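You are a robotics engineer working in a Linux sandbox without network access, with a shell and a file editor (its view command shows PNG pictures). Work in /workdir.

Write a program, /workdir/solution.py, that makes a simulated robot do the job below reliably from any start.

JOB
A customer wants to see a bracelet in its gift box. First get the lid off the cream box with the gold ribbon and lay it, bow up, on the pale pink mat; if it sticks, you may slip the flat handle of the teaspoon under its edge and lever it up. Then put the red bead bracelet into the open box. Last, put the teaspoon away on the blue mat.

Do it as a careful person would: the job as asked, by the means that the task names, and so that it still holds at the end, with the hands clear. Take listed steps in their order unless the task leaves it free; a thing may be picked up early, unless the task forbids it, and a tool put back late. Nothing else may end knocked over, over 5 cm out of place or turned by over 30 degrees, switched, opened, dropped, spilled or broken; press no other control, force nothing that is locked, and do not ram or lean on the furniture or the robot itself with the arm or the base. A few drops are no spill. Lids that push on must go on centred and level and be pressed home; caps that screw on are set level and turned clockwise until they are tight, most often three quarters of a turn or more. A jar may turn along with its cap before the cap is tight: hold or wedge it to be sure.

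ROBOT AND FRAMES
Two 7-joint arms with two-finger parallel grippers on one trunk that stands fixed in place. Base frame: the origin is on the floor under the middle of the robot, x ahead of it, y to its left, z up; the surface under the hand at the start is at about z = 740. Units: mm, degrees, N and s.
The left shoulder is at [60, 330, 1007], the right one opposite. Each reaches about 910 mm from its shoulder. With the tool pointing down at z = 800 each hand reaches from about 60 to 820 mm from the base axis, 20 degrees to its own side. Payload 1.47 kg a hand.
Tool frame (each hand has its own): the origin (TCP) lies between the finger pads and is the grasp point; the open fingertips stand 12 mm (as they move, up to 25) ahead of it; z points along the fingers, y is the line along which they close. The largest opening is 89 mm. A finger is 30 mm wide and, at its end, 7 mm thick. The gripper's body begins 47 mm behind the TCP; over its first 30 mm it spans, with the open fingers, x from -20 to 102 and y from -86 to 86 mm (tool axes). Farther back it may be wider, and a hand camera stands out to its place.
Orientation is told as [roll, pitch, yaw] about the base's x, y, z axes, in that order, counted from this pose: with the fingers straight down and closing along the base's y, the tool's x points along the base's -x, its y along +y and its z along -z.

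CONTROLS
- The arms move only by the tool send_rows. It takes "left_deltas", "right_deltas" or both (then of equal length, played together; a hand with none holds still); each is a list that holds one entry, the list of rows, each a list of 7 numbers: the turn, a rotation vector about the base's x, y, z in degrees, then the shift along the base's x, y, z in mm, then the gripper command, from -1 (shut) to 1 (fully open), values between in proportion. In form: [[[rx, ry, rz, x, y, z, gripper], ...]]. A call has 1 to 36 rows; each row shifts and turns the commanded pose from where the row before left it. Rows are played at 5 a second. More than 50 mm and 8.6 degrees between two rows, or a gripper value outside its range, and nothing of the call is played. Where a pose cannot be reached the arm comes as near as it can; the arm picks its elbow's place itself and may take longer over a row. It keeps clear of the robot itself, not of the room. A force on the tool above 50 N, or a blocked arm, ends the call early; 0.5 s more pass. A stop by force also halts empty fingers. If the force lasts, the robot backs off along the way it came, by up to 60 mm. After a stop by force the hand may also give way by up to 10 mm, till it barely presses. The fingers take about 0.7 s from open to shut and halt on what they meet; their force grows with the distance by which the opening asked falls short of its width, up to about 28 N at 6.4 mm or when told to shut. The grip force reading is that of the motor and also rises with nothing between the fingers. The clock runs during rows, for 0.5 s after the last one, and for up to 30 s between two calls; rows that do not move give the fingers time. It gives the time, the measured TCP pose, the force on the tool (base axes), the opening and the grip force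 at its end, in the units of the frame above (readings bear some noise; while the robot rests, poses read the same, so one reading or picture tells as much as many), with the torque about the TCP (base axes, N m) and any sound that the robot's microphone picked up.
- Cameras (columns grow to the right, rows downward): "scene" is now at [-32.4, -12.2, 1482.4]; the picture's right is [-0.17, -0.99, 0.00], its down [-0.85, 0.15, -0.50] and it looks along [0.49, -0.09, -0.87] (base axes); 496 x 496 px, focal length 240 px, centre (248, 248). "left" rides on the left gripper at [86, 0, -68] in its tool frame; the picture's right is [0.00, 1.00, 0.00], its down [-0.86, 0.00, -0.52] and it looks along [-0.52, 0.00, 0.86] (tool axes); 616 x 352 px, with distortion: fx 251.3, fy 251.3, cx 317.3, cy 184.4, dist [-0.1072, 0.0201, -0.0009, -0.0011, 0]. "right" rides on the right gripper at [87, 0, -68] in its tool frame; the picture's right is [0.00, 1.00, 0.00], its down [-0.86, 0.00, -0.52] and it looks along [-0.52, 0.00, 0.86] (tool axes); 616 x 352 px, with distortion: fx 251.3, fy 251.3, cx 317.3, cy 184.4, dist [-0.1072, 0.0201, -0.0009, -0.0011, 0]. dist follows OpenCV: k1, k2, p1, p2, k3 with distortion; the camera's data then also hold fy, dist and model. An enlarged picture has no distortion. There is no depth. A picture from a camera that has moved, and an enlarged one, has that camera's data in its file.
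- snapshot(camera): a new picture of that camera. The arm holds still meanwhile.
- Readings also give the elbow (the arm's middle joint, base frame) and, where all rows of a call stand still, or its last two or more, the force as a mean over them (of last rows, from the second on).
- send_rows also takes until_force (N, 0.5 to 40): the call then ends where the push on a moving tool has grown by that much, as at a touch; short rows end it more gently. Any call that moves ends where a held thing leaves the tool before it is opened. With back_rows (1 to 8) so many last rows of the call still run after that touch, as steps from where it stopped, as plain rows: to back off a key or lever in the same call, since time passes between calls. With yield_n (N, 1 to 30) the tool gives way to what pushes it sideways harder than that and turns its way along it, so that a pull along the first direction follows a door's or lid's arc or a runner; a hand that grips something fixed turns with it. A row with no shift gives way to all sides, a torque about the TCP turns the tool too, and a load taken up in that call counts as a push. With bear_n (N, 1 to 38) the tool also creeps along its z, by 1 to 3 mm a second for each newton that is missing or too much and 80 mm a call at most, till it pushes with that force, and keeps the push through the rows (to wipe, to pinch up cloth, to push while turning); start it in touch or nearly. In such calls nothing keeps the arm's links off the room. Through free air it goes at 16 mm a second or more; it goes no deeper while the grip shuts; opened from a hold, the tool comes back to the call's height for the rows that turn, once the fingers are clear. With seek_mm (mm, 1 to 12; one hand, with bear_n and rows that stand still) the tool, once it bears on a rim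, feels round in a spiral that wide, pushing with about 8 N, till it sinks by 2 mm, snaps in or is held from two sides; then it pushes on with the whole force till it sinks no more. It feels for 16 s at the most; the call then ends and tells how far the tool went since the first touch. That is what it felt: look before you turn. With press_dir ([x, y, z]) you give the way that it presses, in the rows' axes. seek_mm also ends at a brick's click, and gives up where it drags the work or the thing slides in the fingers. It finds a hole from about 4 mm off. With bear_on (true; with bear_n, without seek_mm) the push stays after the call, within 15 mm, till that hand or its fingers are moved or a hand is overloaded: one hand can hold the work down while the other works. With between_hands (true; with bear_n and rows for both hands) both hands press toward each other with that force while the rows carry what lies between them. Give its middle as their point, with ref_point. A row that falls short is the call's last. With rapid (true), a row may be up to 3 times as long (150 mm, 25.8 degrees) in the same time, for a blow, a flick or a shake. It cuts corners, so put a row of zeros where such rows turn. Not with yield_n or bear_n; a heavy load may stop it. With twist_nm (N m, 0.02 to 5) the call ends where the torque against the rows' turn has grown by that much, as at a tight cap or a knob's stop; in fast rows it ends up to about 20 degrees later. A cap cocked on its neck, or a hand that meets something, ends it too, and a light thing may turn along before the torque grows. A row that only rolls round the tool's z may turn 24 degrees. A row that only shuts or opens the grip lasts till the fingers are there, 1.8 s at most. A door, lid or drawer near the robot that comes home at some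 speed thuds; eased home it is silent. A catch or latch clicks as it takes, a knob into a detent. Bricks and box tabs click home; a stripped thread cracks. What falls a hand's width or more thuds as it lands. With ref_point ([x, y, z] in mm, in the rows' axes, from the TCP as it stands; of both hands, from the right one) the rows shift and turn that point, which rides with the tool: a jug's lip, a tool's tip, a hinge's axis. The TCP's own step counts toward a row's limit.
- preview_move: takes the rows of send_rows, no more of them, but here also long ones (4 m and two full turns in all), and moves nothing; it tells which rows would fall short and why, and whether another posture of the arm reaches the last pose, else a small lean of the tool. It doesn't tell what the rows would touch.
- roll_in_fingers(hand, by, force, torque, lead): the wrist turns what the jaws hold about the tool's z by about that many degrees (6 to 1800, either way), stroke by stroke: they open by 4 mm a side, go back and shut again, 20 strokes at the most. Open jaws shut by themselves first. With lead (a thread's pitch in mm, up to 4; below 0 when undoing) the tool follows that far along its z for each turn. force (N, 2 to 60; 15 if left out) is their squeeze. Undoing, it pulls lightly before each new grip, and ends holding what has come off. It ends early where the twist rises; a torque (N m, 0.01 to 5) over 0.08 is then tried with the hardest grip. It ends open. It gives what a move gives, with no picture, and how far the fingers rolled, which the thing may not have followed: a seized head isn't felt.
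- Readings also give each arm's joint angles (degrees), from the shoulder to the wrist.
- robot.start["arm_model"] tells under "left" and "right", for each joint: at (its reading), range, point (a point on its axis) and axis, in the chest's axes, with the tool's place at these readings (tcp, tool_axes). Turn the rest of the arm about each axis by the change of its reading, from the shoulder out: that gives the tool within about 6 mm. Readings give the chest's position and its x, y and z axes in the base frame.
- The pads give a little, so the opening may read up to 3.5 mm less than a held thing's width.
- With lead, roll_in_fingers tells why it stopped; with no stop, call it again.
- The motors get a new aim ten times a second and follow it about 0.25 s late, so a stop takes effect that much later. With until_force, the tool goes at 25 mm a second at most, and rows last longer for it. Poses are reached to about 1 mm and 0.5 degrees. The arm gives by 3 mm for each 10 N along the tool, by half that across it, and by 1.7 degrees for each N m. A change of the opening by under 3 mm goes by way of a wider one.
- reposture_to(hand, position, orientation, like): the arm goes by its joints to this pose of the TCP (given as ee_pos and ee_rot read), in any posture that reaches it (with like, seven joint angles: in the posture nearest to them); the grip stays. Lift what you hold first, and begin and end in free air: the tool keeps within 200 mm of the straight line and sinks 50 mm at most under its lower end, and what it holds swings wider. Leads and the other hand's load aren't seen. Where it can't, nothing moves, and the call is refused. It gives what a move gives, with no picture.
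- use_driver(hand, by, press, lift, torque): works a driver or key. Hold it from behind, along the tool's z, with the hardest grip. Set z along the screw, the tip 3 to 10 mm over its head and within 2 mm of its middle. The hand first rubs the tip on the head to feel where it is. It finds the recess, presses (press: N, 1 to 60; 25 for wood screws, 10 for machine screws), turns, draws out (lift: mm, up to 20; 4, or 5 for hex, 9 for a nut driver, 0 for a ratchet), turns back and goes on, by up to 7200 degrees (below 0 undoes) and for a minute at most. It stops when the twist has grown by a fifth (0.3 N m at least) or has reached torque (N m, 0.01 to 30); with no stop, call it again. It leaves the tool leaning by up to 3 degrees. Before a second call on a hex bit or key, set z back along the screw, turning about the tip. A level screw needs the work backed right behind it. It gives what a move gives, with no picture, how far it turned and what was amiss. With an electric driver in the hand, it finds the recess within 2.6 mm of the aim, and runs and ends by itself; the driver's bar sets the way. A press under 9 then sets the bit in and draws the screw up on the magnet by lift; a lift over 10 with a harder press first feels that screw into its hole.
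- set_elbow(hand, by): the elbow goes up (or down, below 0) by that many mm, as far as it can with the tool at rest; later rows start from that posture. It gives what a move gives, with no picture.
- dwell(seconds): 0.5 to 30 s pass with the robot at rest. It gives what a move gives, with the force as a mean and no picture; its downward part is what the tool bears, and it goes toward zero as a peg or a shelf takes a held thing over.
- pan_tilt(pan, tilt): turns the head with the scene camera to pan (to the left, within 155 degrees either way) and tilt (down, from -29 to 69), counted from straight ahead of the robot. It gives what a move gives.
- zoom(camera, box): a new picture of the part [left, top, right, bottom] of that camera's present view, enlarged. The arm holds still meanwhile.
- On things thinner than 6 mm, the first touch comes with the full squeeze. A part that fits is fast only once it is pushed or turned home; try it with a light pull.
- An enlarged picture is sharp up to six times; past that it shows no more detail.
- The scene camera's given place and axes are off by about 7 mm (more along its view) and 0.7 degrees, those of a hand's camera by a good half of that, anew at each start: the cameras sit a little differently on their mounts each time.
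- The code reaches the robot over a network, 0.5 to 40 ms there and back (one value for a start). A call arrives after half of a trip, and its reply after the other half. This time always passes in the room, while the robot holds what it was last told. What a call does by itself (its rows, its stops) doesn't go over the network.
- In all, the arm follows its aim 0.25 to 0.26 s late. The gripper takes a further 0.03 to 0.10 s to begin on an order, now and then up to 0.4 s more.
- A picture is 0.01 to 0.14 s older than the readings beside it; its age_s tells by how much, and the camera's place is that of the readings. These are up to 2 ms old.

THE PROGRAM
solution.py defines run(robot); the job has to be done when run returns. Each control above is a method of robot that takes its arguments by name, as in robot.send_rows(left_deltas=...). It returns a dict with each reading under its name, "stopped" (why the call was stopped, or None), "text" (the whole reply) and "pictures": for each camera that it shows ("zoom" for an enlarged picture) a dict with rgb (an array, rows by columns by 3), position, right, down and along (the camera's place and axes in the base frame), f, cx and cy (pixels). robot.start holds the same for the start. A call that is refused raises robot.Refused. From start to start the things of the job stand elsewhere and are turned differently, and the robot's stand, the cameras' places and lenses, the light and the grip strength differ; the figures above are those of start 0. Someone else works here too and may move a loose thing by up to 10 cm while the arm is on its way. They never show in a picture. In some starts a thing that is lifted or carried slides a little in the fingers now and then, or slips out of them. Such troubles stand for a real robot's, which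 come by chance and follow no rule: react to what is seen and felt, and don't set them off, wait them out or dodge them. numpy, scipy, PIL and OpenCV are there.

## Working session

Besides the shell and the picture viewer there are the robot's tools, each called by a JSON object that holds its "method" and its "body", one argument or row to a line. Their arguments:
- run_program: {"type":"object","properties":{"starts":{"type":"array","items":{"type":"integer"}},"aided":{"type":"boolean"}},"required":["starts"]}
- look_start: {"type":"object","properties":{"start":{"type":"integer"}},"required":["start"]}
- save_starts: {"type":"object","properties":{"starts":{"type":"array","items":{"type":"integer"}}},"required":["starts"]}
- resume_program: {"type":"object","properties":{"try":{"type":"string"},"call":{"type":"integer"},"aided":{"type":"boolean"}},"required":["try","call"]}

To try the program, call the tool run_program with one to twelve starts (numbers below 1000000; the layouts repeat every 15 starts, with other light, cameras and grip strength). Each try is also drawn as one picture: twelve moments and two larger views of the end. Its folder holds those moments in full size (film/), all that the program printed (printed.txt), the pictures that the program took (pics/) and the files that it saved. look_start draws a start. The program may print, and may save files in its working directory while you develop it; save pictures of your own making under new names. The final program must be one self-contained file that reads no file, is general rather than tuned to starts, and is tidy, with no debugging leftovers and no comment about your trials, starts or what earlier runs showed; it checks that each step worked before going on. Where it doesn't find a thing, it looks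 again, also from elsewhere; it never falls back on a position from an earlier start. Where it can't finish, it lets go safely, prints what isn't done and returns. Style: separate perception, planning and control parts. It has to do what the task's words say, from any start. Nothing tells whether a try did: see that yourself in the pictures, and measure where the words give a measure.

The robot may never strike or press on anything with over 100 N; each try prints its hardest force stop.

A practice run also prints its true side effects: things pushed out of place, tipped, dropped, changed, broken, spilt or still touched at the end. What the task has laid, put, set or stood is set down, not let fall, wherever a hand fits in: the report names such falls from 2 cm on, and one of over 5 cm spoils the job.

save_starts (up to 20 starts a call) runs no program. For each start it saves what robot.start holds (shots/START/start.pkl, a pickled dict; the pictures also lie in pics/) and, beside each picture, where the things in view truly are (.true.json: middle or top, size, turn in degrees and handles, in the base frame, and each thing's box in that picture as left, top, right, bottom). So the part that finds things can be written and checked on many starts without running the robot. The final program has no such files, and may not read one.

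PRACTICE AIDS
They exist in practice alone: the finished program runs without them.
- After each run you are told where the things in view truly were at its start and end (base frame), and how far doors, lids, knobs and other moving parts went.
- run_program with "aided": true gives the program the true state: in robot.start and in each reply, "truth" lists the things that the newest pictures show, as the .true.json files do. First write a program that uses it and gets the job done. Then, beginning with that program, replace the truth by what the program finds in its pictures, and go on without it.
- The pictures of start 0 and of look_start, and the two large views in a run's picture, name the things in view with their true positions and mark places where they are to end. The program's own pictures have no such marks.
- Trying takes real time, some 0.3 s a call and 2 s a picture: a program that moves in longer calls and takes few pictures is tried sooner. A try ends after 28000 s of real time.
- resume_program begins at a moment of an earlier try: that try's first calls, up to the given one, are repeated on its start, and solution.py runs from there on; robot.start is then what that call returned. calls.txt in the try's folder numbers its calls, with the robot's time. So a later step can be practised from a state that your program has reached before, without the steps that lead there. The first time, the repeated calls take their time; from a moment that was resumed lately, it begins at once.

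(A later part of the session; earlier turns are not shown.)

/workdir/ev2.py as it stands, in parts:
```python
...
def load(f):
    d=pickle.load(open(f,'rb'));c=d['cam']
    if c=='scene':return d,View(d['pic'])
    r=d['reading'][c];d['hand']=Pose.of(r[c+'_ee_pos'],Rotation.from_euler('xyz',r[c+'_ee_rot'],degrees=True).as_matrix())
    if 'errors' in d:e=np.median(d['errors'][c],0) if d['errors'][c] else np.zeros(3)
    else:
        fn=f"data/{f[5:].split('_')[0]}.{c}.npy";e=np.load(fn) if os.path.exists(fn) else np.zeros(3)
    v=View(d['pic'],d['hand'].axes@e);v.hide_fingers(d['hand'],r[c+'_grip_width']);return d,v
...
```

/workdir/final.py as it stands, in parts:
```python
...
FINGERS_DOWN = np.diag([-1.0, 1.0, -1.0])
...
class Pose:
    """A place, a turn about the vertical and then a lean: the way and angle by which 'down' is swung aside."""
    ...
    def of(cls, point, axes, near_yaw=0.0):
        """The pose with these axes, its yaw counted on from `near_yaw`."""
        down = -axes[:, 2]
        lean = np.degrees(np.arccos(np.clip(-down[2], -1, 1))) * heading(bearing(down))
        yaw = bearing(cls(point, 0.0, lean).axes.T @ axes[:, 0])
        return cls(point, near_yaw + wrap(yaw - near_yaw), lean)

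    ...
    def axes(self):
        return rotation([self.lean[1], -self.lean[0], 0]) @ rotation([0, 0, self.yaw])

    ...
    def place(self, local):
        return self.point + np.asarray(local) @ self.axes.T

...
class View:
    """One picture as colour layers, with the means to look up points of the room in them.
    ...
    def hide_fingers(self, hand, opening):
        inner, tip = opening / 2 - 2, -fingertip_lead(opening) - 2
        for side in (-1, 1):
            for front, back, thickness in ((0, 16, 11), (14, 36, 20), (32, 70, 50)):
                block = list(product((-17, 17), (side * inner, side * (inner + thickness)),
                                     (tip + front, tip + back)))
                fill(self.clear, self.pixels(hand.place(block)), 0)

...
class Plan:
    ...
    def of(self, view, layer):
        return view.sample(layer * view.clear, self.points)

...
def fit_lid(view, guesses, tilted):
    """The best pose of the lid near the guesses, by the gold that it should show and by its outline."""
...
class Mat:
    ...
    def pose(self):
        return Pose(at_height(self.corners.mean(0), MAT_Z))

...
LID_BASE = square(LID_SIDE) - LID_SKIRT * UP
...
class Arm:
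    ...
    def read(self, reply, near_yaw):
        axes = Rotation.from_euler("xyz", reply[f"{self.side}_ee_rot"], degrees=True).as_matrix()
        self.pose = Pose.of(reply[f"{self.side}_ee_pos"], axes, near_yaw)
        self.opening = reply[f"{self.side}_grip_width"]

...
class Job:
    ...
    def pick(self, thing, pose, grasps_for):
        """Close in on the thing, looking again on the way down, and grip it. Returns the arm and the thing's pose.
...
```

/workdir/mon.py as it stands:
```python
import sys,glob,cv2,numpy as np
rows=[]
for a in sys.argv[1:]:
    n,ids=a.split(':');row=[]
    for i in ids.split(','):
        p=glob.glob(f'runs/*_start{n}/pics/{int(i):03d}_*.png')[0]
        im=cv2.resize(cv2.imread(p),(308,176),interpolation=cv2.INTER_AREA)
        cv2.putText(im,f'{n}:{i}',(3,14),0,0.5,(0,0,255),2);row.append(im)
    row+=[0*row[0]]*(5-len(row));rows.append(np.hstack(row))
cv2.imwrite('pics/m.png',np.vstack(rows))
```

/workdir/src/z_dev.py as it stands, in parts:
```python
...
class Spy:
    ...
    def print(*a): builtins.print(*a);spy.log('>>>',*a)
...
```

{"method": "run_program", "body": {
  "starts": [1005,2011,3017,4023,5029,6035,7041,8047,9053,10059,11065,12071]
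}}

```text
start 1005: the program ran to its end; ended at 151 s after 99 calls; force stops 0; side effects: none; picture: runs/028_start1005/film.png
truly, at the start (base frame, mm): box lid middle [690.0, 50.0, 782.0], turned 90.0 degrees; pink bead mat middle [488.0, -348.0, 742.0], turned 88.0 degrees; red stock bracelet middle [612.0, 293.0, 744.0], turned 85.0 degrees; gift box middle [690.0, 50.0, 761.0], turned 90.0 degrees; bead spoon middle [363.0, 256.0, 747.0], turned 24.0 degrees; blue bead mat middle [458.0, 18.0, 742.0], turned 89.0 degrees; spring bead stopper middle [496.0, -77.0, 749.0], turned 45.0 degrees; spring bead stopper middle [537.0, -24.0, 749.0], turned 80.0 degrees; long ruler middle [420.0, 18.0, 745.0], turned 95.0 degrees; short ruler middle [400.0, -336.0, 745.0], turned 88.0 degrees; purple bracelet middle [730.0, 245.0, 852.0], turned 90.0 degrees; far bead box lid middle [779.0, -160.0, 778.0], turned to -0.0 degrees (shut 0.0, open 115.0); measuring jug middle [560.0, 490.0, 812.0], turned 30.0 degrees; far bead box middle [779.0, -159.0, 758.0], turned 90.0 degrees; teal jar cap middle [700.0, 400.0, 809.0], turned 90.0 degrees
truly, at the end (base frame, mm): box lid middle [520.0, -340.0, 770.0], turned 104.0 degrees; pink bead mat middle [488.0, -348.0, 742.0], turned 89.0 degrees; red stock bracelet middle [689.0, 53.0, 748.0], turned -177.0 degrees; gift box middle [690.0, 50.0, 761.0], turned 90.0 degrees; bead spoon middle [512.0, 70.0, 751.0], turned 69.0 degrees; blue bead mat middle [458.0, 18.0, 742.0], turned 89.0 degrees; short ruler middle [400.0, -336.0, 745.0], turned 88.0 degrees
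truly, parts that move: far bead box lid turns from 0 (shut) to 115 (open) degrees: -0 at the start, -0 to -0 on the way, -0 at the end; near bead box lid turns from 0 (shut) to 115 (open) degrees: -0 at the start, -0 to -0 on the way, -0 at the end; cleaner lid turns from 0 (shut) to 100 (open) degrees: -0 at the start, -0 to -0 on the way, -0 at the end
The lid is on the pink mat, the bracelet in the box and the spoon on the blue mat.

start 2011: the program ran to its end; ended at 150 s after 101 calls; force stops 0; side effects: none; picture: runs/028_start2011/film.png
truly, at the start (base frame, mm): box lid middle [590.0, 50.0, 782.0], turned 90.0 degrees; pink bead mat middle [388.0, -348.0, 742.0], turned 89.0 degrees; red stock bracelet middle [453.0, 275.0, 744.0], turned -56.0 degrees; gift box middle [590.0, 50.0, 761.0], turned 90.0 degrees; bead spoon middle [270.0, 277.0, 747.0], turned 7.0 degrees; blue bead mat middle [358.0, 18.0, 742.0], turned 89.0 degrees; purple bracelet middle [630.0, 245.0, 852.0], turned 90.0 degrees; spring bead stopper middle [396.0, -77.0, 749.0], turned 45.0 degrees; spring bead stopper middle [437.0, -24.0, 749.0], turned 80.0 degrees; bracelet arm middle [630.0, 220.0, 810.0], turned 90.0 degrees; teal jar cap middle [600.0, 400.0, 809.0], turned 90.0 degrees; long ruler middle [320.0, 18.0, 745.0], turned 95.0 degrees; measuring jug middle [460.0, 490.0, 812.0], turned 30.0 degrees; teal bead jar middle [600.0, 400.0, 776.0], turned 90.0 degrees; short ruler middle [300.0, -335.0, 745.0], turned 88.0 degrees; coral jar cap middle [615.0, 475.0, 809.0], turned 90.0 degrees
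truly, at the end (base frame, mm): box lid middle [417.0, -343.0, 770.0], turned 99.0 degrees; pink bead mat middle [388.0, -348.0, 742.0], turned 89.0 degrees; red stock bracelet middle [589.0, 50.0, 748.0], turned 39.0 degrees; gift box middle [590.0, 50.0, 761.0], turned 90.0 degrees; bead spoon middle [398.0, 61.0, 751.0], turned 81.0 degrees; blue bead mat middle [358.0, 18.0, 742.0], turned 89.0 degrees; silver loop earring middle [403.0, -506.0, 1122.0], turned 90.0 degrees; wire script pendant middle [366.0, -581.0, 1108.0], turned 90.0 degrees; red link middle [411.0, -691.0, 1140.0], turned to 0.0 degrees (shut 0.0, open 75.0); measuring jug middle [460.0, 490.0, 812.0], turned 30.0 degrees; short ruler middle [300.0, -335.0, 745.0], turned 88.0 degrees
truly, parts that move: far bead box lid turns from 0 (shut) to 115 (open) degrees: -0 at the start, -0 to -0 on the way, -0 at the end; near bead box lid turns from 0 (shut) to 115 (open) degrees: -0 at the start, -0 to -0 on the way, -0 at the end; red link turns from 0 (shut) to 75 (open) degrees: -0 at the start, -0 to -0 on the way, 0 at the end
The lid is on the pink mat, the bracelet in the box and the spoon on the blue mat.

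start 3017: the program ran to its end; ended at 160 s after 105 calls; force stops 0; side effects: none; picture: runs/028_start3017/film.png
truly, at the start (base frame, mm): box lid middle [790.0, 0.0, 782.0], turned 90.0 degrees; pink bead mat middle [588.0, -398.0, 742.0], turned 89.0 degrees; red stock bracelet middle [605.0, 228.0, 744.0], turned -107.0 degrees; gift box middle [790.0, 0.0, 761.0], turned 90.0 degrees; bead spoon middle [466.0, 212.0, 747.0], turned 23.0 degrees; blue bead mat middle [558.0, -32.0, 742.0], turned 89.0 degrees; spring bead stopper middle [596.0, -127.0, 749.0], turned 45.0 degrees; long ruler middle [520.0, -31.0, 745.0], turned 95.0 degrees; short ruler middle [500.0, -385.0, 745.0], turned 88.0 degrees; spring bead stopper middle [637.0, -74.0, 749.0], turned 80.0 degrees; measuring jug middle [660.0, 440.0, 812.0], turned 30.0 degrees; purple bracelet middle [830.0, 195.0, 852.0], turned 90.0 degrees
truly, at the end (base frame, mm): box lid middle [596.0, -316.0, 770.0], turned 98.0 degrees; pink bead mat middle [588.0, -398.0, 742.0], turned 89.0 degrees; red stock bracelet middle [791.0, 2.0, 748.0], turned -6.0 degrees; gift box middle [788.0, 3.0, 761.0], turned 105.0 degrees; bead spoon middle [593.0, -6.0, 751.0], turned 83.0 degrees; blue bead mat middle [558.0, -32.0, 742.0], turned 89.0 degrees
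truly, parts that move: far bead box lid turns from 0 (shut) to 115 (open) degrees: -0 at the start, -0 to -0 on the way, -0 at the end; cleaner lid turns from 0 (shut) to 100 (open) degrees: -0 at the start, -0 to -0 on the way, -0 at the end
The lid is on the pink mat, the bracelet in the box and the spoon on the blue mat.

start 4023: the program ran to its end; ended at 180 s after 127 calls; force stops 0; side effects: none; picture: runs/028_start4023/film.png
truly, at the start (base frame, mm): box lid middle [790.0, 50.0, 782.0], turned 90.0 degrees; pink bead mat middle [588.0, -348.0, 742.0], turned 89.0 degrees; red stock bracelet middle [716.0, 266.0, 744.0], turned -22.0 degrees; gift box middle [790.0, 50.0, 761.0], turned 90.0 degrees; bead spoon middle [476.0, 260.0, 747.0], turned 29.0 degrees; blue bead mat middle [558.0, 18.0, 742.0], turned 89.0 degrees; spring bead stopper middle [596.0, -77.0, 749.0], turned 45.0 degrees; short ruler middle [500.0, -335.0, 745.0], turned 88.0 degrees; long ruler middle [520.0, 19.0, 745.0], turned 95.0 degrees; spring bead stopper middle [637.0, -24.0, 749.0], turned 80.0 degrees
truly, at the end (base frame, mm): box lid middle [612.0, -345.0, 770.0], turned 171.0 degrees; pink bead mat middle [588.0, -348.0, 742.0], turned 89.0 degrees; red stock bracelet middle [786.0, 54.0, 748.0], turned 80.0 degrees; gift box middle [788.0, 51.0, 761.0], turned 104.0 degrees; bead spoon middle [602.0, 38.0, 751.0], turned 75.0 degrees; blue bead mat middle [558.0, 18.0, 742.0], turned 89.0 degrees
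truly, parts that move: far bead box lid turns from 0 (shut) to 115 (open) degrees: -0 at the start, -0 to -0 on the way, -0 at the end; cleaner lid turns from 0 (shut) to 100 (open) degrees: -0 at the start, -0 to -0 on the way, -0 at the end
Trying again: the lid has no free room round it on the pink mat.
The lid is on the pink mat, the bracelet in the box and the spoon on the blue mat.

start 5029: the program ran to its end; ended at 166 s after 112 calls; force stops 0; side effects: none; picture: runs/028_start5029/film.png
truly, at the start (base frame, mm): box lid middle [740.0, 50.0, 782.0], turned 90.0 degrees; pink bead mat middle [538.0, -348.0, 742.0], turned 88.0 degrees; red stock bracelet middle [659.0, 259.0, 744.0], turned -85.0 degrees; gift box middle [740.0, 50.0, 761.0], turned 90.0 degrees; bead spoon middle [430.0, 291.0, 747.0], turned 10.0 degrees; blue bead mat middle [508.0, 18.0, 742.0], turned 89.0 degrees; spring bead stopper middle [546.0, -77.0, 749.0], turned 45.0 degrees; long ruler middle [470.0, 18.0, 745.0], turned 95.0 degrees; measuring jug middle [610.0, 490.0, 812.0], turned 30.0 degrees; purple bracelet middle [780.0, 245.0, 852.0], turned 90.0 degrees; spring bead stopper middle [587.0, -24.0, 749.0], turned 80.0 degrees; teal jar cap middle [750.0, 400.0, 809.0], turned 90.0 degrees; short ruler middle [450.0, -336.0, 745.0], turned 88.0 degrees; bracelet arm middle [780.0, 220.0, 810.0], turned 90.0 degrees; teal bead jar middle [750.0, 400.0, 776.0], turned 90.0 degrees; coral jar cap middle [765.0, 475.0, 809.0], turned 90.0 degrees
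truly, at the end (base frame, mm): box lid middle [570.0, -288.0, 770.0], turned 98.0 degrees; pink bead mat middle [538.0, -348.0, 742.0], turned 89.0 degrees; red stock bracelet middle [745.0, 52.0, 748.0], turned 12.0 degrees; gift box middle [743.0, 50.0, 761.0], turned 89.0 degrees; bead spoon middle [538.0, 73.0, 751.0], turned -85.0 degrees; blue bead mat middle [508.0, 18.0, 742.0], turned 89.0 degrees
truly, parts that move: far bead box lid turns from 0 (shut) to 115 (open) degrees: -0 at the start, -0 to -0 on the way, -0 at the end; cleaner lid turns from 0 (shut) to 100 (open) degrees: -0 at the start, -0 to -0 on the way, -0 at the end
Trying again: the spoon is no longer seen where it was.
The lid is on the pink mat, the bracelet in the box and the spoon on the blue mat.

start 6035: the program ran to its end; ended at 178 s after 121 calls; force stops 0; side effects: none; picture: runs/028_start6035/film.png
truly, at the start (base frame, mm): box lid middle [790.0, 50.0, 782.0], turned 90.0 degrees; pink bead mat middle [588.0, -348.0, 742.0], turned 89.0 degrees; red stock bracelet middle [632.0, 258.0, 744.0], turned 6.0 degrees; gift box middle [790.0, 50.0, 761.0], turned 90.0 degrees; bead spoon middle [503.0, 260.0, 747.0], turned -178.0 degrees; blue bead mat middle [558.0, 18.0, 742.0], turned 89.0 degrees; spring bead stopper middle [596.0, -77.0, 749.0], turned 45.0 degrees; long ruler middle [520.0, 19.0, 745.0], turned 95.0 degrees; short ruler middle [500.0, -335.0, 745.0], turned 88.0 degrees; spring bead stopper middle [637.0, -24.0, 749.0], turned 80.0 degrees
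truly, at the end (base frame, mm): box lid middle [620.0, -279.0, 770.0], turned 110.0 degrees; pink bead mat middle [588.0, -348.0, 742.0], turned 89.0 degrees; red stock bracelet middle [787.0, 48.0, 748.0], turned 102.0 degrees; gift box middle [788.0, 51.0, 761.0], turned 105.0 degrees; bead spoon middle [599.0, 48.0, 751.0], turned 82.0 degrees; blue bead mat middle [558.0, 18.0, 742.0], turned 89.0 degrees
truly, parts that move: far bead box lid turns from 0 (shut) to 115 (open) degrees: -0 at the start, -0 to -0 on the way, -0 at the end; cleaner lid turns from 0 (shut) to 100 (open) degrees: -0 at the start, -0 to -0 on the way, -0 at the end
Trying again: it slipped out of the fingers.
The lid is on the pink mat, the bracelet in the box and the spoon on the blue mat.

start 7041: the program ran to its end; ended at 151 s after 102 calls; force stops 0; side effects: none; picture: runs/028_start7041/film.png
truly, at the start (base frame, mm): box lid middle [790.0, 100.0, 782.0], turned 90.0 degrees; pink bead mat middle [588.0, -298.0, 742.0], turned 88.0 degrees; red stock bracelet middle [680.0, 310.0, 744.0], turned 90.0 degrees; gift box middle [790.0, 100.0, 761.0], turned 90.0 degrees; bead spoon middle [505.0, 307.0, 747.0], turned -160.0 degrees; blue bead mat middle [558.0, 68.0, 742.0], turned 89.0 degrees; short ruler middle [500.0, -286.0, 745.0], turned 88.0 degrees; long ruler middle [520.0, 68.0, 745.0], turned 95.0 degrees; spring bead stopper middle [596.0, -27.0, 749.0], turned 45.0 degrees; spring bead stopper middle [637.0, 26.0, 749.0], turned 80.0 degrees
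truly, at the end (base frame, mm): box lid middle [622.0, -283.0, 770.0], turned 111.0 degrees; pink bead mat middle [588.0, -298.0, 742.0], turned 88.0 degrees; red stock bracelet middle [790.0, 100.0, 748.0], turned -168.0 degrees; gift box middle [790.0, 102.0, 761.0], turned 105.0 degrees; bead spoon middle [593.0, 110.0, 751.0], turned -101.0 degrees; blue bead mat middle [558.0, 68.0, 742.0], turned 89.0 degrees
truly, parts that move: far bead box lid turns from 0 (shut) to 115 (open) degrees: -0 at the start, -0 to -0 on the way, -0 at the end; cleaner lid turns from 0 (shut) to 100 (open) degrees: -0 at the start, -0 to -0 on the way, -0 at the end
The lid is on the pink mat, the bracelet in the box and the spoon on the blue mat.

start 8047: the program ran to its end; ended at 150 s after 100 calls; force stops 0; side effects: none; picture: runs/028_start8047/film.png
truly, at the start (base frame, mm): box lid middle [740.0, 100.0, 782.0], turned 90.0 degrees; pink bead mat middle [538.0, -298.0, 742.0], turned 88.0 degrees; red stock bracelet middle [645.0, 329.0, 744.0], turned 101.0 degrees; gift box middle [740.0, 100.0, 761.0], turned 90.0 degrees; bead spoon middle [394.0, 329.0, 747.0], turned 140.0 degrees; blue bead mat middle [508.0, 68.0, 742.0], turned 89.0 degrees; spring bead stopper middle [546.0, -27.0, 749.0], turned 45.0 degrees; short ruler middle [450.0, -286.0, 745.0], turned 88.0 degrees; long ruler middle [470.0, 68.0, 745.0], turned 95.0 degrees; spring bead stopper middle [587.0, 26.0, 749.0], turned 80.0 degrees; purple bracelet middle [780.0, 295.0, 852.0], turned 90.0 degrees; far bead box lid middle [829.0, -110.0, 778.0], turned to -0.0 degrees (shut 0.0, open 115.0); measuring jug middle [610.0, 540.0, 812.0], turned 30.0 degrees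; far bead box middle [829.0, -109.0, 758.0], turned 90.0 degrees
truly, at the end (base frame, mm): box lid middle [571.0, -274.0, 770.0], turned 110.0 degrees; pink bead mat middle [538.0, -298.0, 742.0], turned 89.0 degrees; red stock bracelet middle [739.0, 101.0, 748.0], turned -160.0 degrees; gift box middle [740.0, 100.0, 761.0], turned 90.0 degrees; bead spoon middle [538.0, 137.0, 751.0], turned 109.0 degrees; blue bead mat middle [508.0, 68.0, 742.0], turned 89.0 degrees
truly, parts that move: far bead box lid turns from 0 (shut) to 115 (open) degrees: -0 at the start, -0 to -0 on the way, -0 at the end; cleaner lid turns from 0 (shut) to 100 (open) degrees: -0 at the start, -0 to -0 on the way, -0 at the end
The lid is on the pink mat, the bracelet in the box and the spoon on the blue mat.

start 9053: the program ran to its end; ended at 167 s after 114 calls; force stops 0; side effects: none; picture: runs/028_start9053/film.png
truly, at the start (base frame, mm): box lid middle [740.0, 100.0, 782.0], turned 90.0 degrees; pink bead mat middle [538.0, -298.0, 742.0], turned 89.0 degrees; red stock bracelet middle [639.0, 322.0, 744.0], turned -81.0 degrees; gift box middle [740.0, 100.0, 761.0], turned 90.0 degrees; bead spoon middle [400.0, 350.0, 747.0], turned -10.0 degrees; blue bead mat middle [508.0, 68.0, 742.0], turned 89.0 degrees; spring bead stopper middle [546.0, -27.0, 749.0], turned 45.0 degrees; short ruler middle [450.0, -285.0, 745.0], turned 88.0 degrees; long ruler middle [470.0, 68.0, 745.0], turned 95.0 degrees; spring bead stopper middle [587.0, 26.0, 749.0], turned 80.0 degrees; measuring jug middle [610.0, 540.0, 812.0], turned 30.0 degrees
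truly, at the end (base frame, mm): box lid middle [570.0, -296.0, 770.0], turned 107.0 degrees; pink bead mat middle [538.0, -298.0, 742.0], turned 89.0 degrees; red stock bracelet middle [729.0, 101.0, 748.0], turned 14.0 degrees; gift box middle [732.0, 100.0, 761.0], turned 97.0 degrees; bead spoon middle [536.0, 112.0, 751.0], turned -89.0 degrees; blue bead mat middle [508.0, 68.0, 742.0], turned 89.0 degrees
truly, parts that move: far bead box lid turns from 0 (shut) to 115 (open) degrees: -0 at the start, -0 to -0 on the way, -0 at the end; cleaner lid turns from 0 (shut) to 100 (open) degrees: -0 at the start, -0 to -0 on the way, -0 at the end
Trying again: the spoon is no longer seen where it was.
The lid is on the pink mat, the bracelet in the box and the spoon on the blue mat.

start 10059: the program ran to its end; ended at 156 s after 102 calls; force stops 0; side effects: none; picture: runs/028_start10059/film.png
truly, at the start (base frame, mm): box lid middle [790.0, 50.0, 782.0], turned 90.0 degrees; pink bead mat middle [588.0, -348.0, 742.0], turned 89.0 degrees; red stock bracelet middle [647.0, 272.0, 744.0], turned 36.0 degrees; gift box middle [790.0, 50.0, 761.0], turned 90.0 degrees; bead spoon middle [520.0, 270.0, 747.0], turned 90.0 degrees; blue bead mat middle [558.0, 18.0, 742.0], turned 89.0 degrees; spring bead stopper middle [596.0, -77.0, 749.0], turned 45.0 degrees; short ruler middle [500.0, -335.0, 745.0], turned 88.0 degrees; long ruler middle [520.0, 19.0, 745.0], turned 95.0 degrees; spring bead stopper middle [637.0, -24.0, 749.0], turned 80.0 degrees
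truly, at the end (base frame, mm): box lid middle [623.0, -302.0, 770.0], turned 110.0 degrees; pink bead mat middle [588.0, -348.0, 742.0], turned 89.0 degrees; red stock bracelet middle [792.0, 54.0, 748.0], turned 137.0 degrees; gift box middle [791.0, 51.0, 761.0], turned 104.0 degrees; bead spoon middle [592.0, 66.0, 751.0], turned 91.0 degrees; blue bead mat middle [558.0, 18.0, 742.0], turned 89.0 degrees
truly, parts that move: far bead box lid turns from 0 (shut) to 115 (open) degrees: -0 at the start, -0 to -0 on the way, -0 at the end; cleaner lid turns from 0 (shut) to 100 (open) degrees: -0 at the start, -0 to -0 on the way, -0 at the end
The lid is on the pink mat, the bracelet in the box and the spoon on the blue mat.

start 11065: the program ran to its end; ended at 154 s after 103 calls; force stops 0; side effects: none; picture: runs/028_start11065/film.png
truly, at the start (base frame, mm): box lid middle [790.0, 50.0, 782.0], turned 90.0 degrees; pink bead mat middle [588.0, -348.0, 742.0], turned 89.0 degrees; red stock bracelet middle [724.0, 258.0, 744.0], turned -96.0 degrees; gift box middle [790.0, 50.0, 761.0], turned 90.0 degrees; bead spoon middle [552.0, 272.0, 747.0], turned -143.0 degrees; blue bead mat middle [558.0, 18.0, 742.0], turned 89.0 degrees; long ruler middle [520.0, 19.0, 745.0], turned 95.0 degrees; spring bead stopper middle [637.0, -24.0, 749.0], turned 80.0 degrees; spring bead stopper middle [596.0, -77.0, 749.0], turned 45.0 degrees; measuring jug middle [660.0, 490.0, 812.0], turned 30.0 degrees; short ruler middle [500.0, -335.0, 745.0], turned 88.0 degrees; purple bracelet middle [830.0, 245.0, 852.0], turned 90.0 degrees
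truly, at the end (base frame, mm): box lid middle [621.0, -285.0, 770.0], turned 110.0 degrees; pink bead mat middle [588.0, -348.0, 742.0], turned 89.0 degrees; red stock bracelet middle [788.0, 52.0, 748.0], turned 8.0 degrees; gift box middle [789.0, 52.0, 761.0], turned 105.0 degrees; bead spoon middle [595.0, 47.0, 751.0], turned -99.0 degrees; blue bead mat middle [558.0, 18.0, 742.0], turned 89.0 degrees
truly, parts that move: far bead box lid turns from 0 (shut) to 115 (open) degrees: -0 at the start, -0 to -0 on the way, -0 at the end; cleaner lid turns from 0 (shut) to 100 (open) degrees: -0 at the start, -0 to -0 on the way, -0 at the end
The lid is on the pink mat, the bracelet in the box and the spoon on the blue mat.

start 12071: the program ran to its end; ended at 154 s after 102 calls; force stops 0; side effects: none; picture: runs/028_start12071/film.png
truly, at the start (base frame, mm): box lid middle [790.0, 50.0, 782.0], turned 90.0 degrees; pink bead mat middle [588.0, -348.0, 742.0], turned 89.0 degrees; red stock bracelet middle [707.0, 272.0, 744.0], turned -25.0 degrees; gift box middle [790.0, 50.0, 761.0], turned 90.0 degrees; bead spoon middle [486.0, 234.0, 747.0], turned -4.0 degrees; blue bead mat middle [558.0, 18.0, 742.0], turned 89.0 degrees; spring bead stopper middle [596.0, -77.0, 749.0], turned 45.0 degrees; long ruler middle [520.0, 19.0, 745.0], turned 95.0 degrees; short ruler middle [500.0, -335.0, 745.0], turned 88.0 degrees; spring bead stopper middle [637.0, -24.0, 749.0], turned 80.0 degrees; measuring jug middle [660.0, 490.0, 812.0], turned 30.0 degrees; purple bracelet middle [830.0, 245.0, 852.0], turned 90.0 degrees
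truly, at the end (base frame, mm): box lid middle [617.0, -284.0, 770.0], turned 110.0 degrees; pink bead mat middle [588.0, -348.0, 742.0], turned 89.0 degrees; red stock bracelet middle [782.0, 51.0, 748.0], turned 80.0 degrees; gift box middle [783.0, 52.0, 761.0], turned 105.0 degrees; bead spoon middle [606.0, 41.0, 751.0], turned 72.0 degrees; blue bead mat middle [558.0, 18.0, 742.0], turned 89.0 degrees
truly, parts that move: far bead box lid turns from 0 (shut) to 115 (open) degrees: -0 at the start, -0 to -0 on the way, -0 at the end
The lid is on the pink mat, the bracelet in the box and the spoon on the blue mat.
```

```bash
cd /workdir && for n in 4023 6035 9053; do echo $n $(ls runs/028_start$n/pics | grep png | sed 's/.png//' | tr '\n' ' '); done
```

```text
4023 000_left 000_right 000_scene 004_zoom 005_zoom 007_right 008_zoom 010_zoom 013_left 014_zoom 017_left 020_left 027_left 031_left 042_right 043_zoom 045_right 046_zoom 048_right 049_zoom 053_right 057_right 063_right 067_right 075_right 076_zoom 078_zoom 082_left 083_zoom 085_zoom 088_zoom 092_left 095_left 107_left 109_left 119_zoom 121_zoom 123_zoom 125_zoom 128_zoom 130_zoom 134_left 136_left 149_zoom 151_zoom
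6035 000_left 000_right 000_scene 004_zoom 005_zoom 007_right 008_zoom 010_zoom 013_left 014_zoom 018_left 021_left 028_left 034_left 044_right 045_zoom 047_right 048_zoom 052_left 053_zoom 055_zoom 058_zoom 062_left 064_left 077_left 080_left 091_zoom 093_zoom 095_zoom 098_zoom 100_zoom 103_zoom 106_left 109_left 121_zoom 123_zoom 125_zoom 128_left 131_left 144_zoom 146_zoom
9053 000_left 000_right 000_scene 004_zoom 005_zoom 007_right 008_zoom 010_zoom 013_left 014_zoom 017_left 020_left 029_left 033_left 043_right 044_zoom 046_right 047_zoom 050_left 051_zoom 054_zoom 056_zoom 060_left 064_left 076_left 078_left 088_zoom 091_zoom 093_zoom 095_zoom 098_zoom 100_zoom 104_left 106_left 111_zoom 113_zoom 116_zoom 119_left 122_left 135_zoom 137_zoom
```

```bash
cd /workdir && python mon.py 4023:27,31,43,57,76 6035:106,109,123,125,131 9053:20,29,78,91,106
```

```text
(no output)
```

View /workdir/pics/m.png

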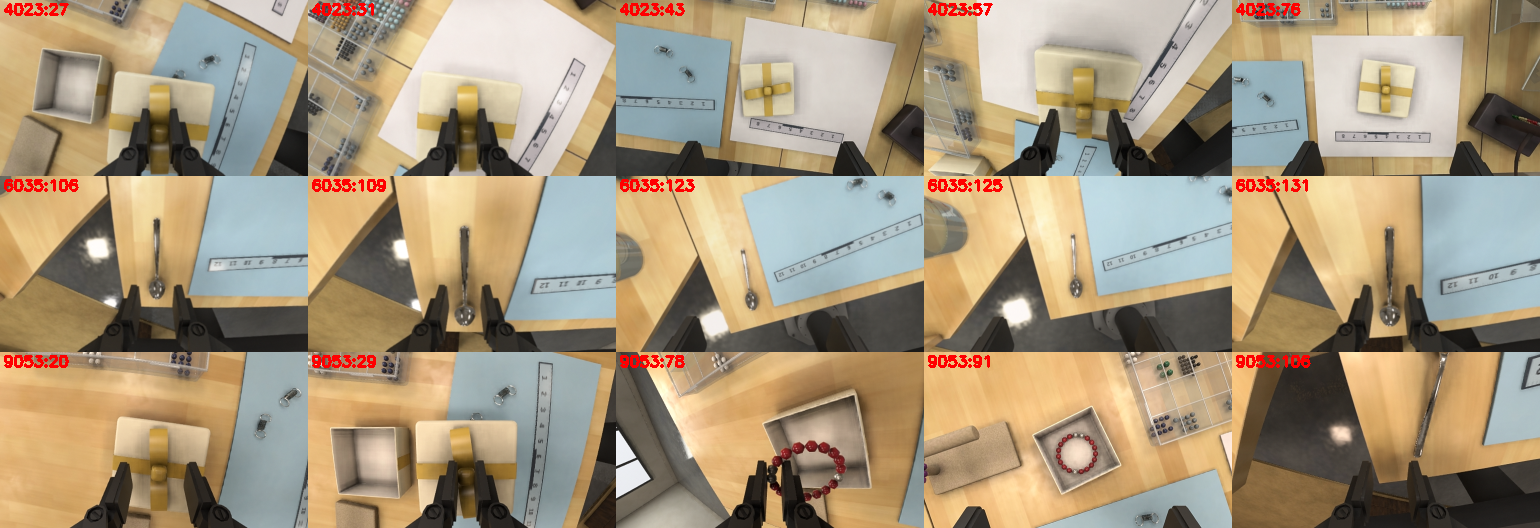

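```bash
cd /workdir && python - <<'EOF'
import glob,re,os
for f in sorted(glob.glob('data/*.log'),key=os.path.getmtime)[-75:]:
    L=open(f).read().split('\n')
    try:i=next(k for k,l in enumerate(L) if 'lay_lid.pick.take' in l)
    except StopIteration:continue
    out=[];z=None
    for l in L[i:]:
        if 'let_go' in l or '>>>' in l:break
        m=re.search(r't\d+ \[([^\]]*)\]',l)
        if m and 'lay_lid' in l:z=float(m[1].split(',')[2])
        m=re.search(r'true box lid \[([^\]]*)\] (\S+) tilt (\S+)',l)
        if m:out.append(f"dz{float(m[1].split(',')[2])-z:.0f} t{m[3]}")
        m=re.search(r'true gift box (.*) tilt',l)
        if m:out.append('box'+m[1])
    if any(re.search(r' t([3-9]|\d\d)',o) for o in out):print(f,out)
EOF
python - <<'EOF'
import json,cv2
exec(open('/workdir/final.py').read())
for n,ids in ((9053,(29,33)),(4023,(27,31)),(12071,None),(8047,None)):
    import glob
    ps=[p for p in sorted(glob.glob(f'/workdir/runs/028_start{n}/pics/*_left.png'))][4:6]
    for p in ps:
        c=json.load(open(p[:-3]+'json'));c['rgb']=cv2.imread(p)[...,::-1].copy();v=View(c)
        tool=v.axes.T@np.array([[0,1,0],[-.857,0,-.515],[-.515,0,.857]])
        hand=Pose.of(v.origin-tool@[86,0,-68],tool@FINGERS_DOWN);v.hide_fingers(hand,18)
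        pt=hand.point+tool[:,2]*25;pt[2]-=7
        s=fit_lid(v,[Pose(pt,hand.yaw-98)],True)
        print(n,p[-12:],np.round(hand.point),np.round(s.pose.point-hand.point),round(s.pose.tilt),round(s.score,2),'under',round(s.pose.place(LID_BASE)[:,2].min()))
EOF
```

```text
data/453065c_f1a2.log ['dz-33 t0', 'box[791.0, 50.0, 761.0] 104.0', 'dz-37 t3']
data/50d30cd_66be.log ['dz-34 t2', 'box[789.0, 50.0, 761.0] 105.0', 'dz-35 t4']
data/521fc8d_6f16.log ['dz-33 t0', 'dz-35 t3']
data/51e16ca_f3e8.log ['dz-36 t4', 'box[791.0, 49.0, 761.0] 105.0', 'dz-41 t7']
data/4b4e6d2_ff37.log ['dz-32 t0', 'dz-40 t14']
data/53dca31_39f3.log ['dz-32 t0', 'dz-36 t5']
data/556fe7e_76fa.log ['dz-32 t0', 'box[790.0, 50.0, 761.0] 104.0', 'dz-36 t3']
data/53083e4_6a38.log ['dz-31 t4', 'box[845.0, 97.0, 761.0] 114.0', 'dz-30 t1']
9053 029_left.png [590.  83. 855.] [  2.  -6. -33.] 0 0.83 under 793
9053 033_left.png [ 568. -292.  841.] [  2.  -6. -33.] 0 0.81 under 779
4023 027_left.png [638.  43. 855.] [  1.  -1. -29.] 0 0.82 under 797
4023 031_left.png [ 616. -283.  829.] [  0.  -1. -34.] 10 0.81 under 754
12071 030_left.png [637.  42. 856.] [  4.  -5. -29.] 0 0.74 under 798
12071 034_left.png [ 615. -282.  829.] [  5.  -5. -30.] 0 0.74 under 770
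8047 029_left.png [589.  84. 856.] [ -2.  -2. -22.] 0 0.85 under 805
8047 033_left.png [ 569. -270.  828.] [ -2.  -3. -23.] 0 0.76 under 776
```

```bash
cd /workdir && sed -n 10,28p runs/028_start9053/calls.txt | tr '\n' ';'; echo; sed -n 10,26p runs/028_start8047/calls.txt | tr '\n' ';'; python - <<'EOF'
import cv2,numpy as np,glob
g=lambda n,i:cv2.imread(glob.glob(f'/workdir/runs/028_start{n}/pics/{i:03d}_*.png')[0])
cv2.imwrite('/workdir/pics/m.png',np.vstack([np.hstack([g(9053,17),g(9053,20)]),np.hstack([g(9053,29),g(8047,29)])]))
EOF
```

```text
10 12.5 s reposture_to;11 12.5 s snapshot;12 12.6 s zoom;13 15.1 s reposture_to;14 16.6 s send_rows;15 16.6 s snapshot;16 19.6 s send_rows;17 19.6 s snapshot;18 22.6 s send_rows;19 24.1 s send_rows;20 25.2 s send_rows;21 27.6 s send_rows;22 28.3 s send_rows;23 30.8 s send_rows;24 30.8 s snapshot;25 31.8 s send_rows;26 36.9 s send_rows;27 36.9 s snapshot;28 37.7 s send_rows;
10 12.6 s reposture_to;11 12.6 s snapshot;12 12.8 s zoom;13 15.3 s reposture_to;14 16.8 s send_rows;15 16.8 s snapshot;16 19.9 s send_rows;17 19.9 s snapshot;18 23.0 s send_rows;19 23.9 s send_rows;20 25.0 s send_rows;21 26.9 s send_rows;22 27.6 s send_rows;23 30.1 s send_rows;24 30.1 s snapshot;25 31.7 s send_rows;26 36.8 s send_rows;
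```

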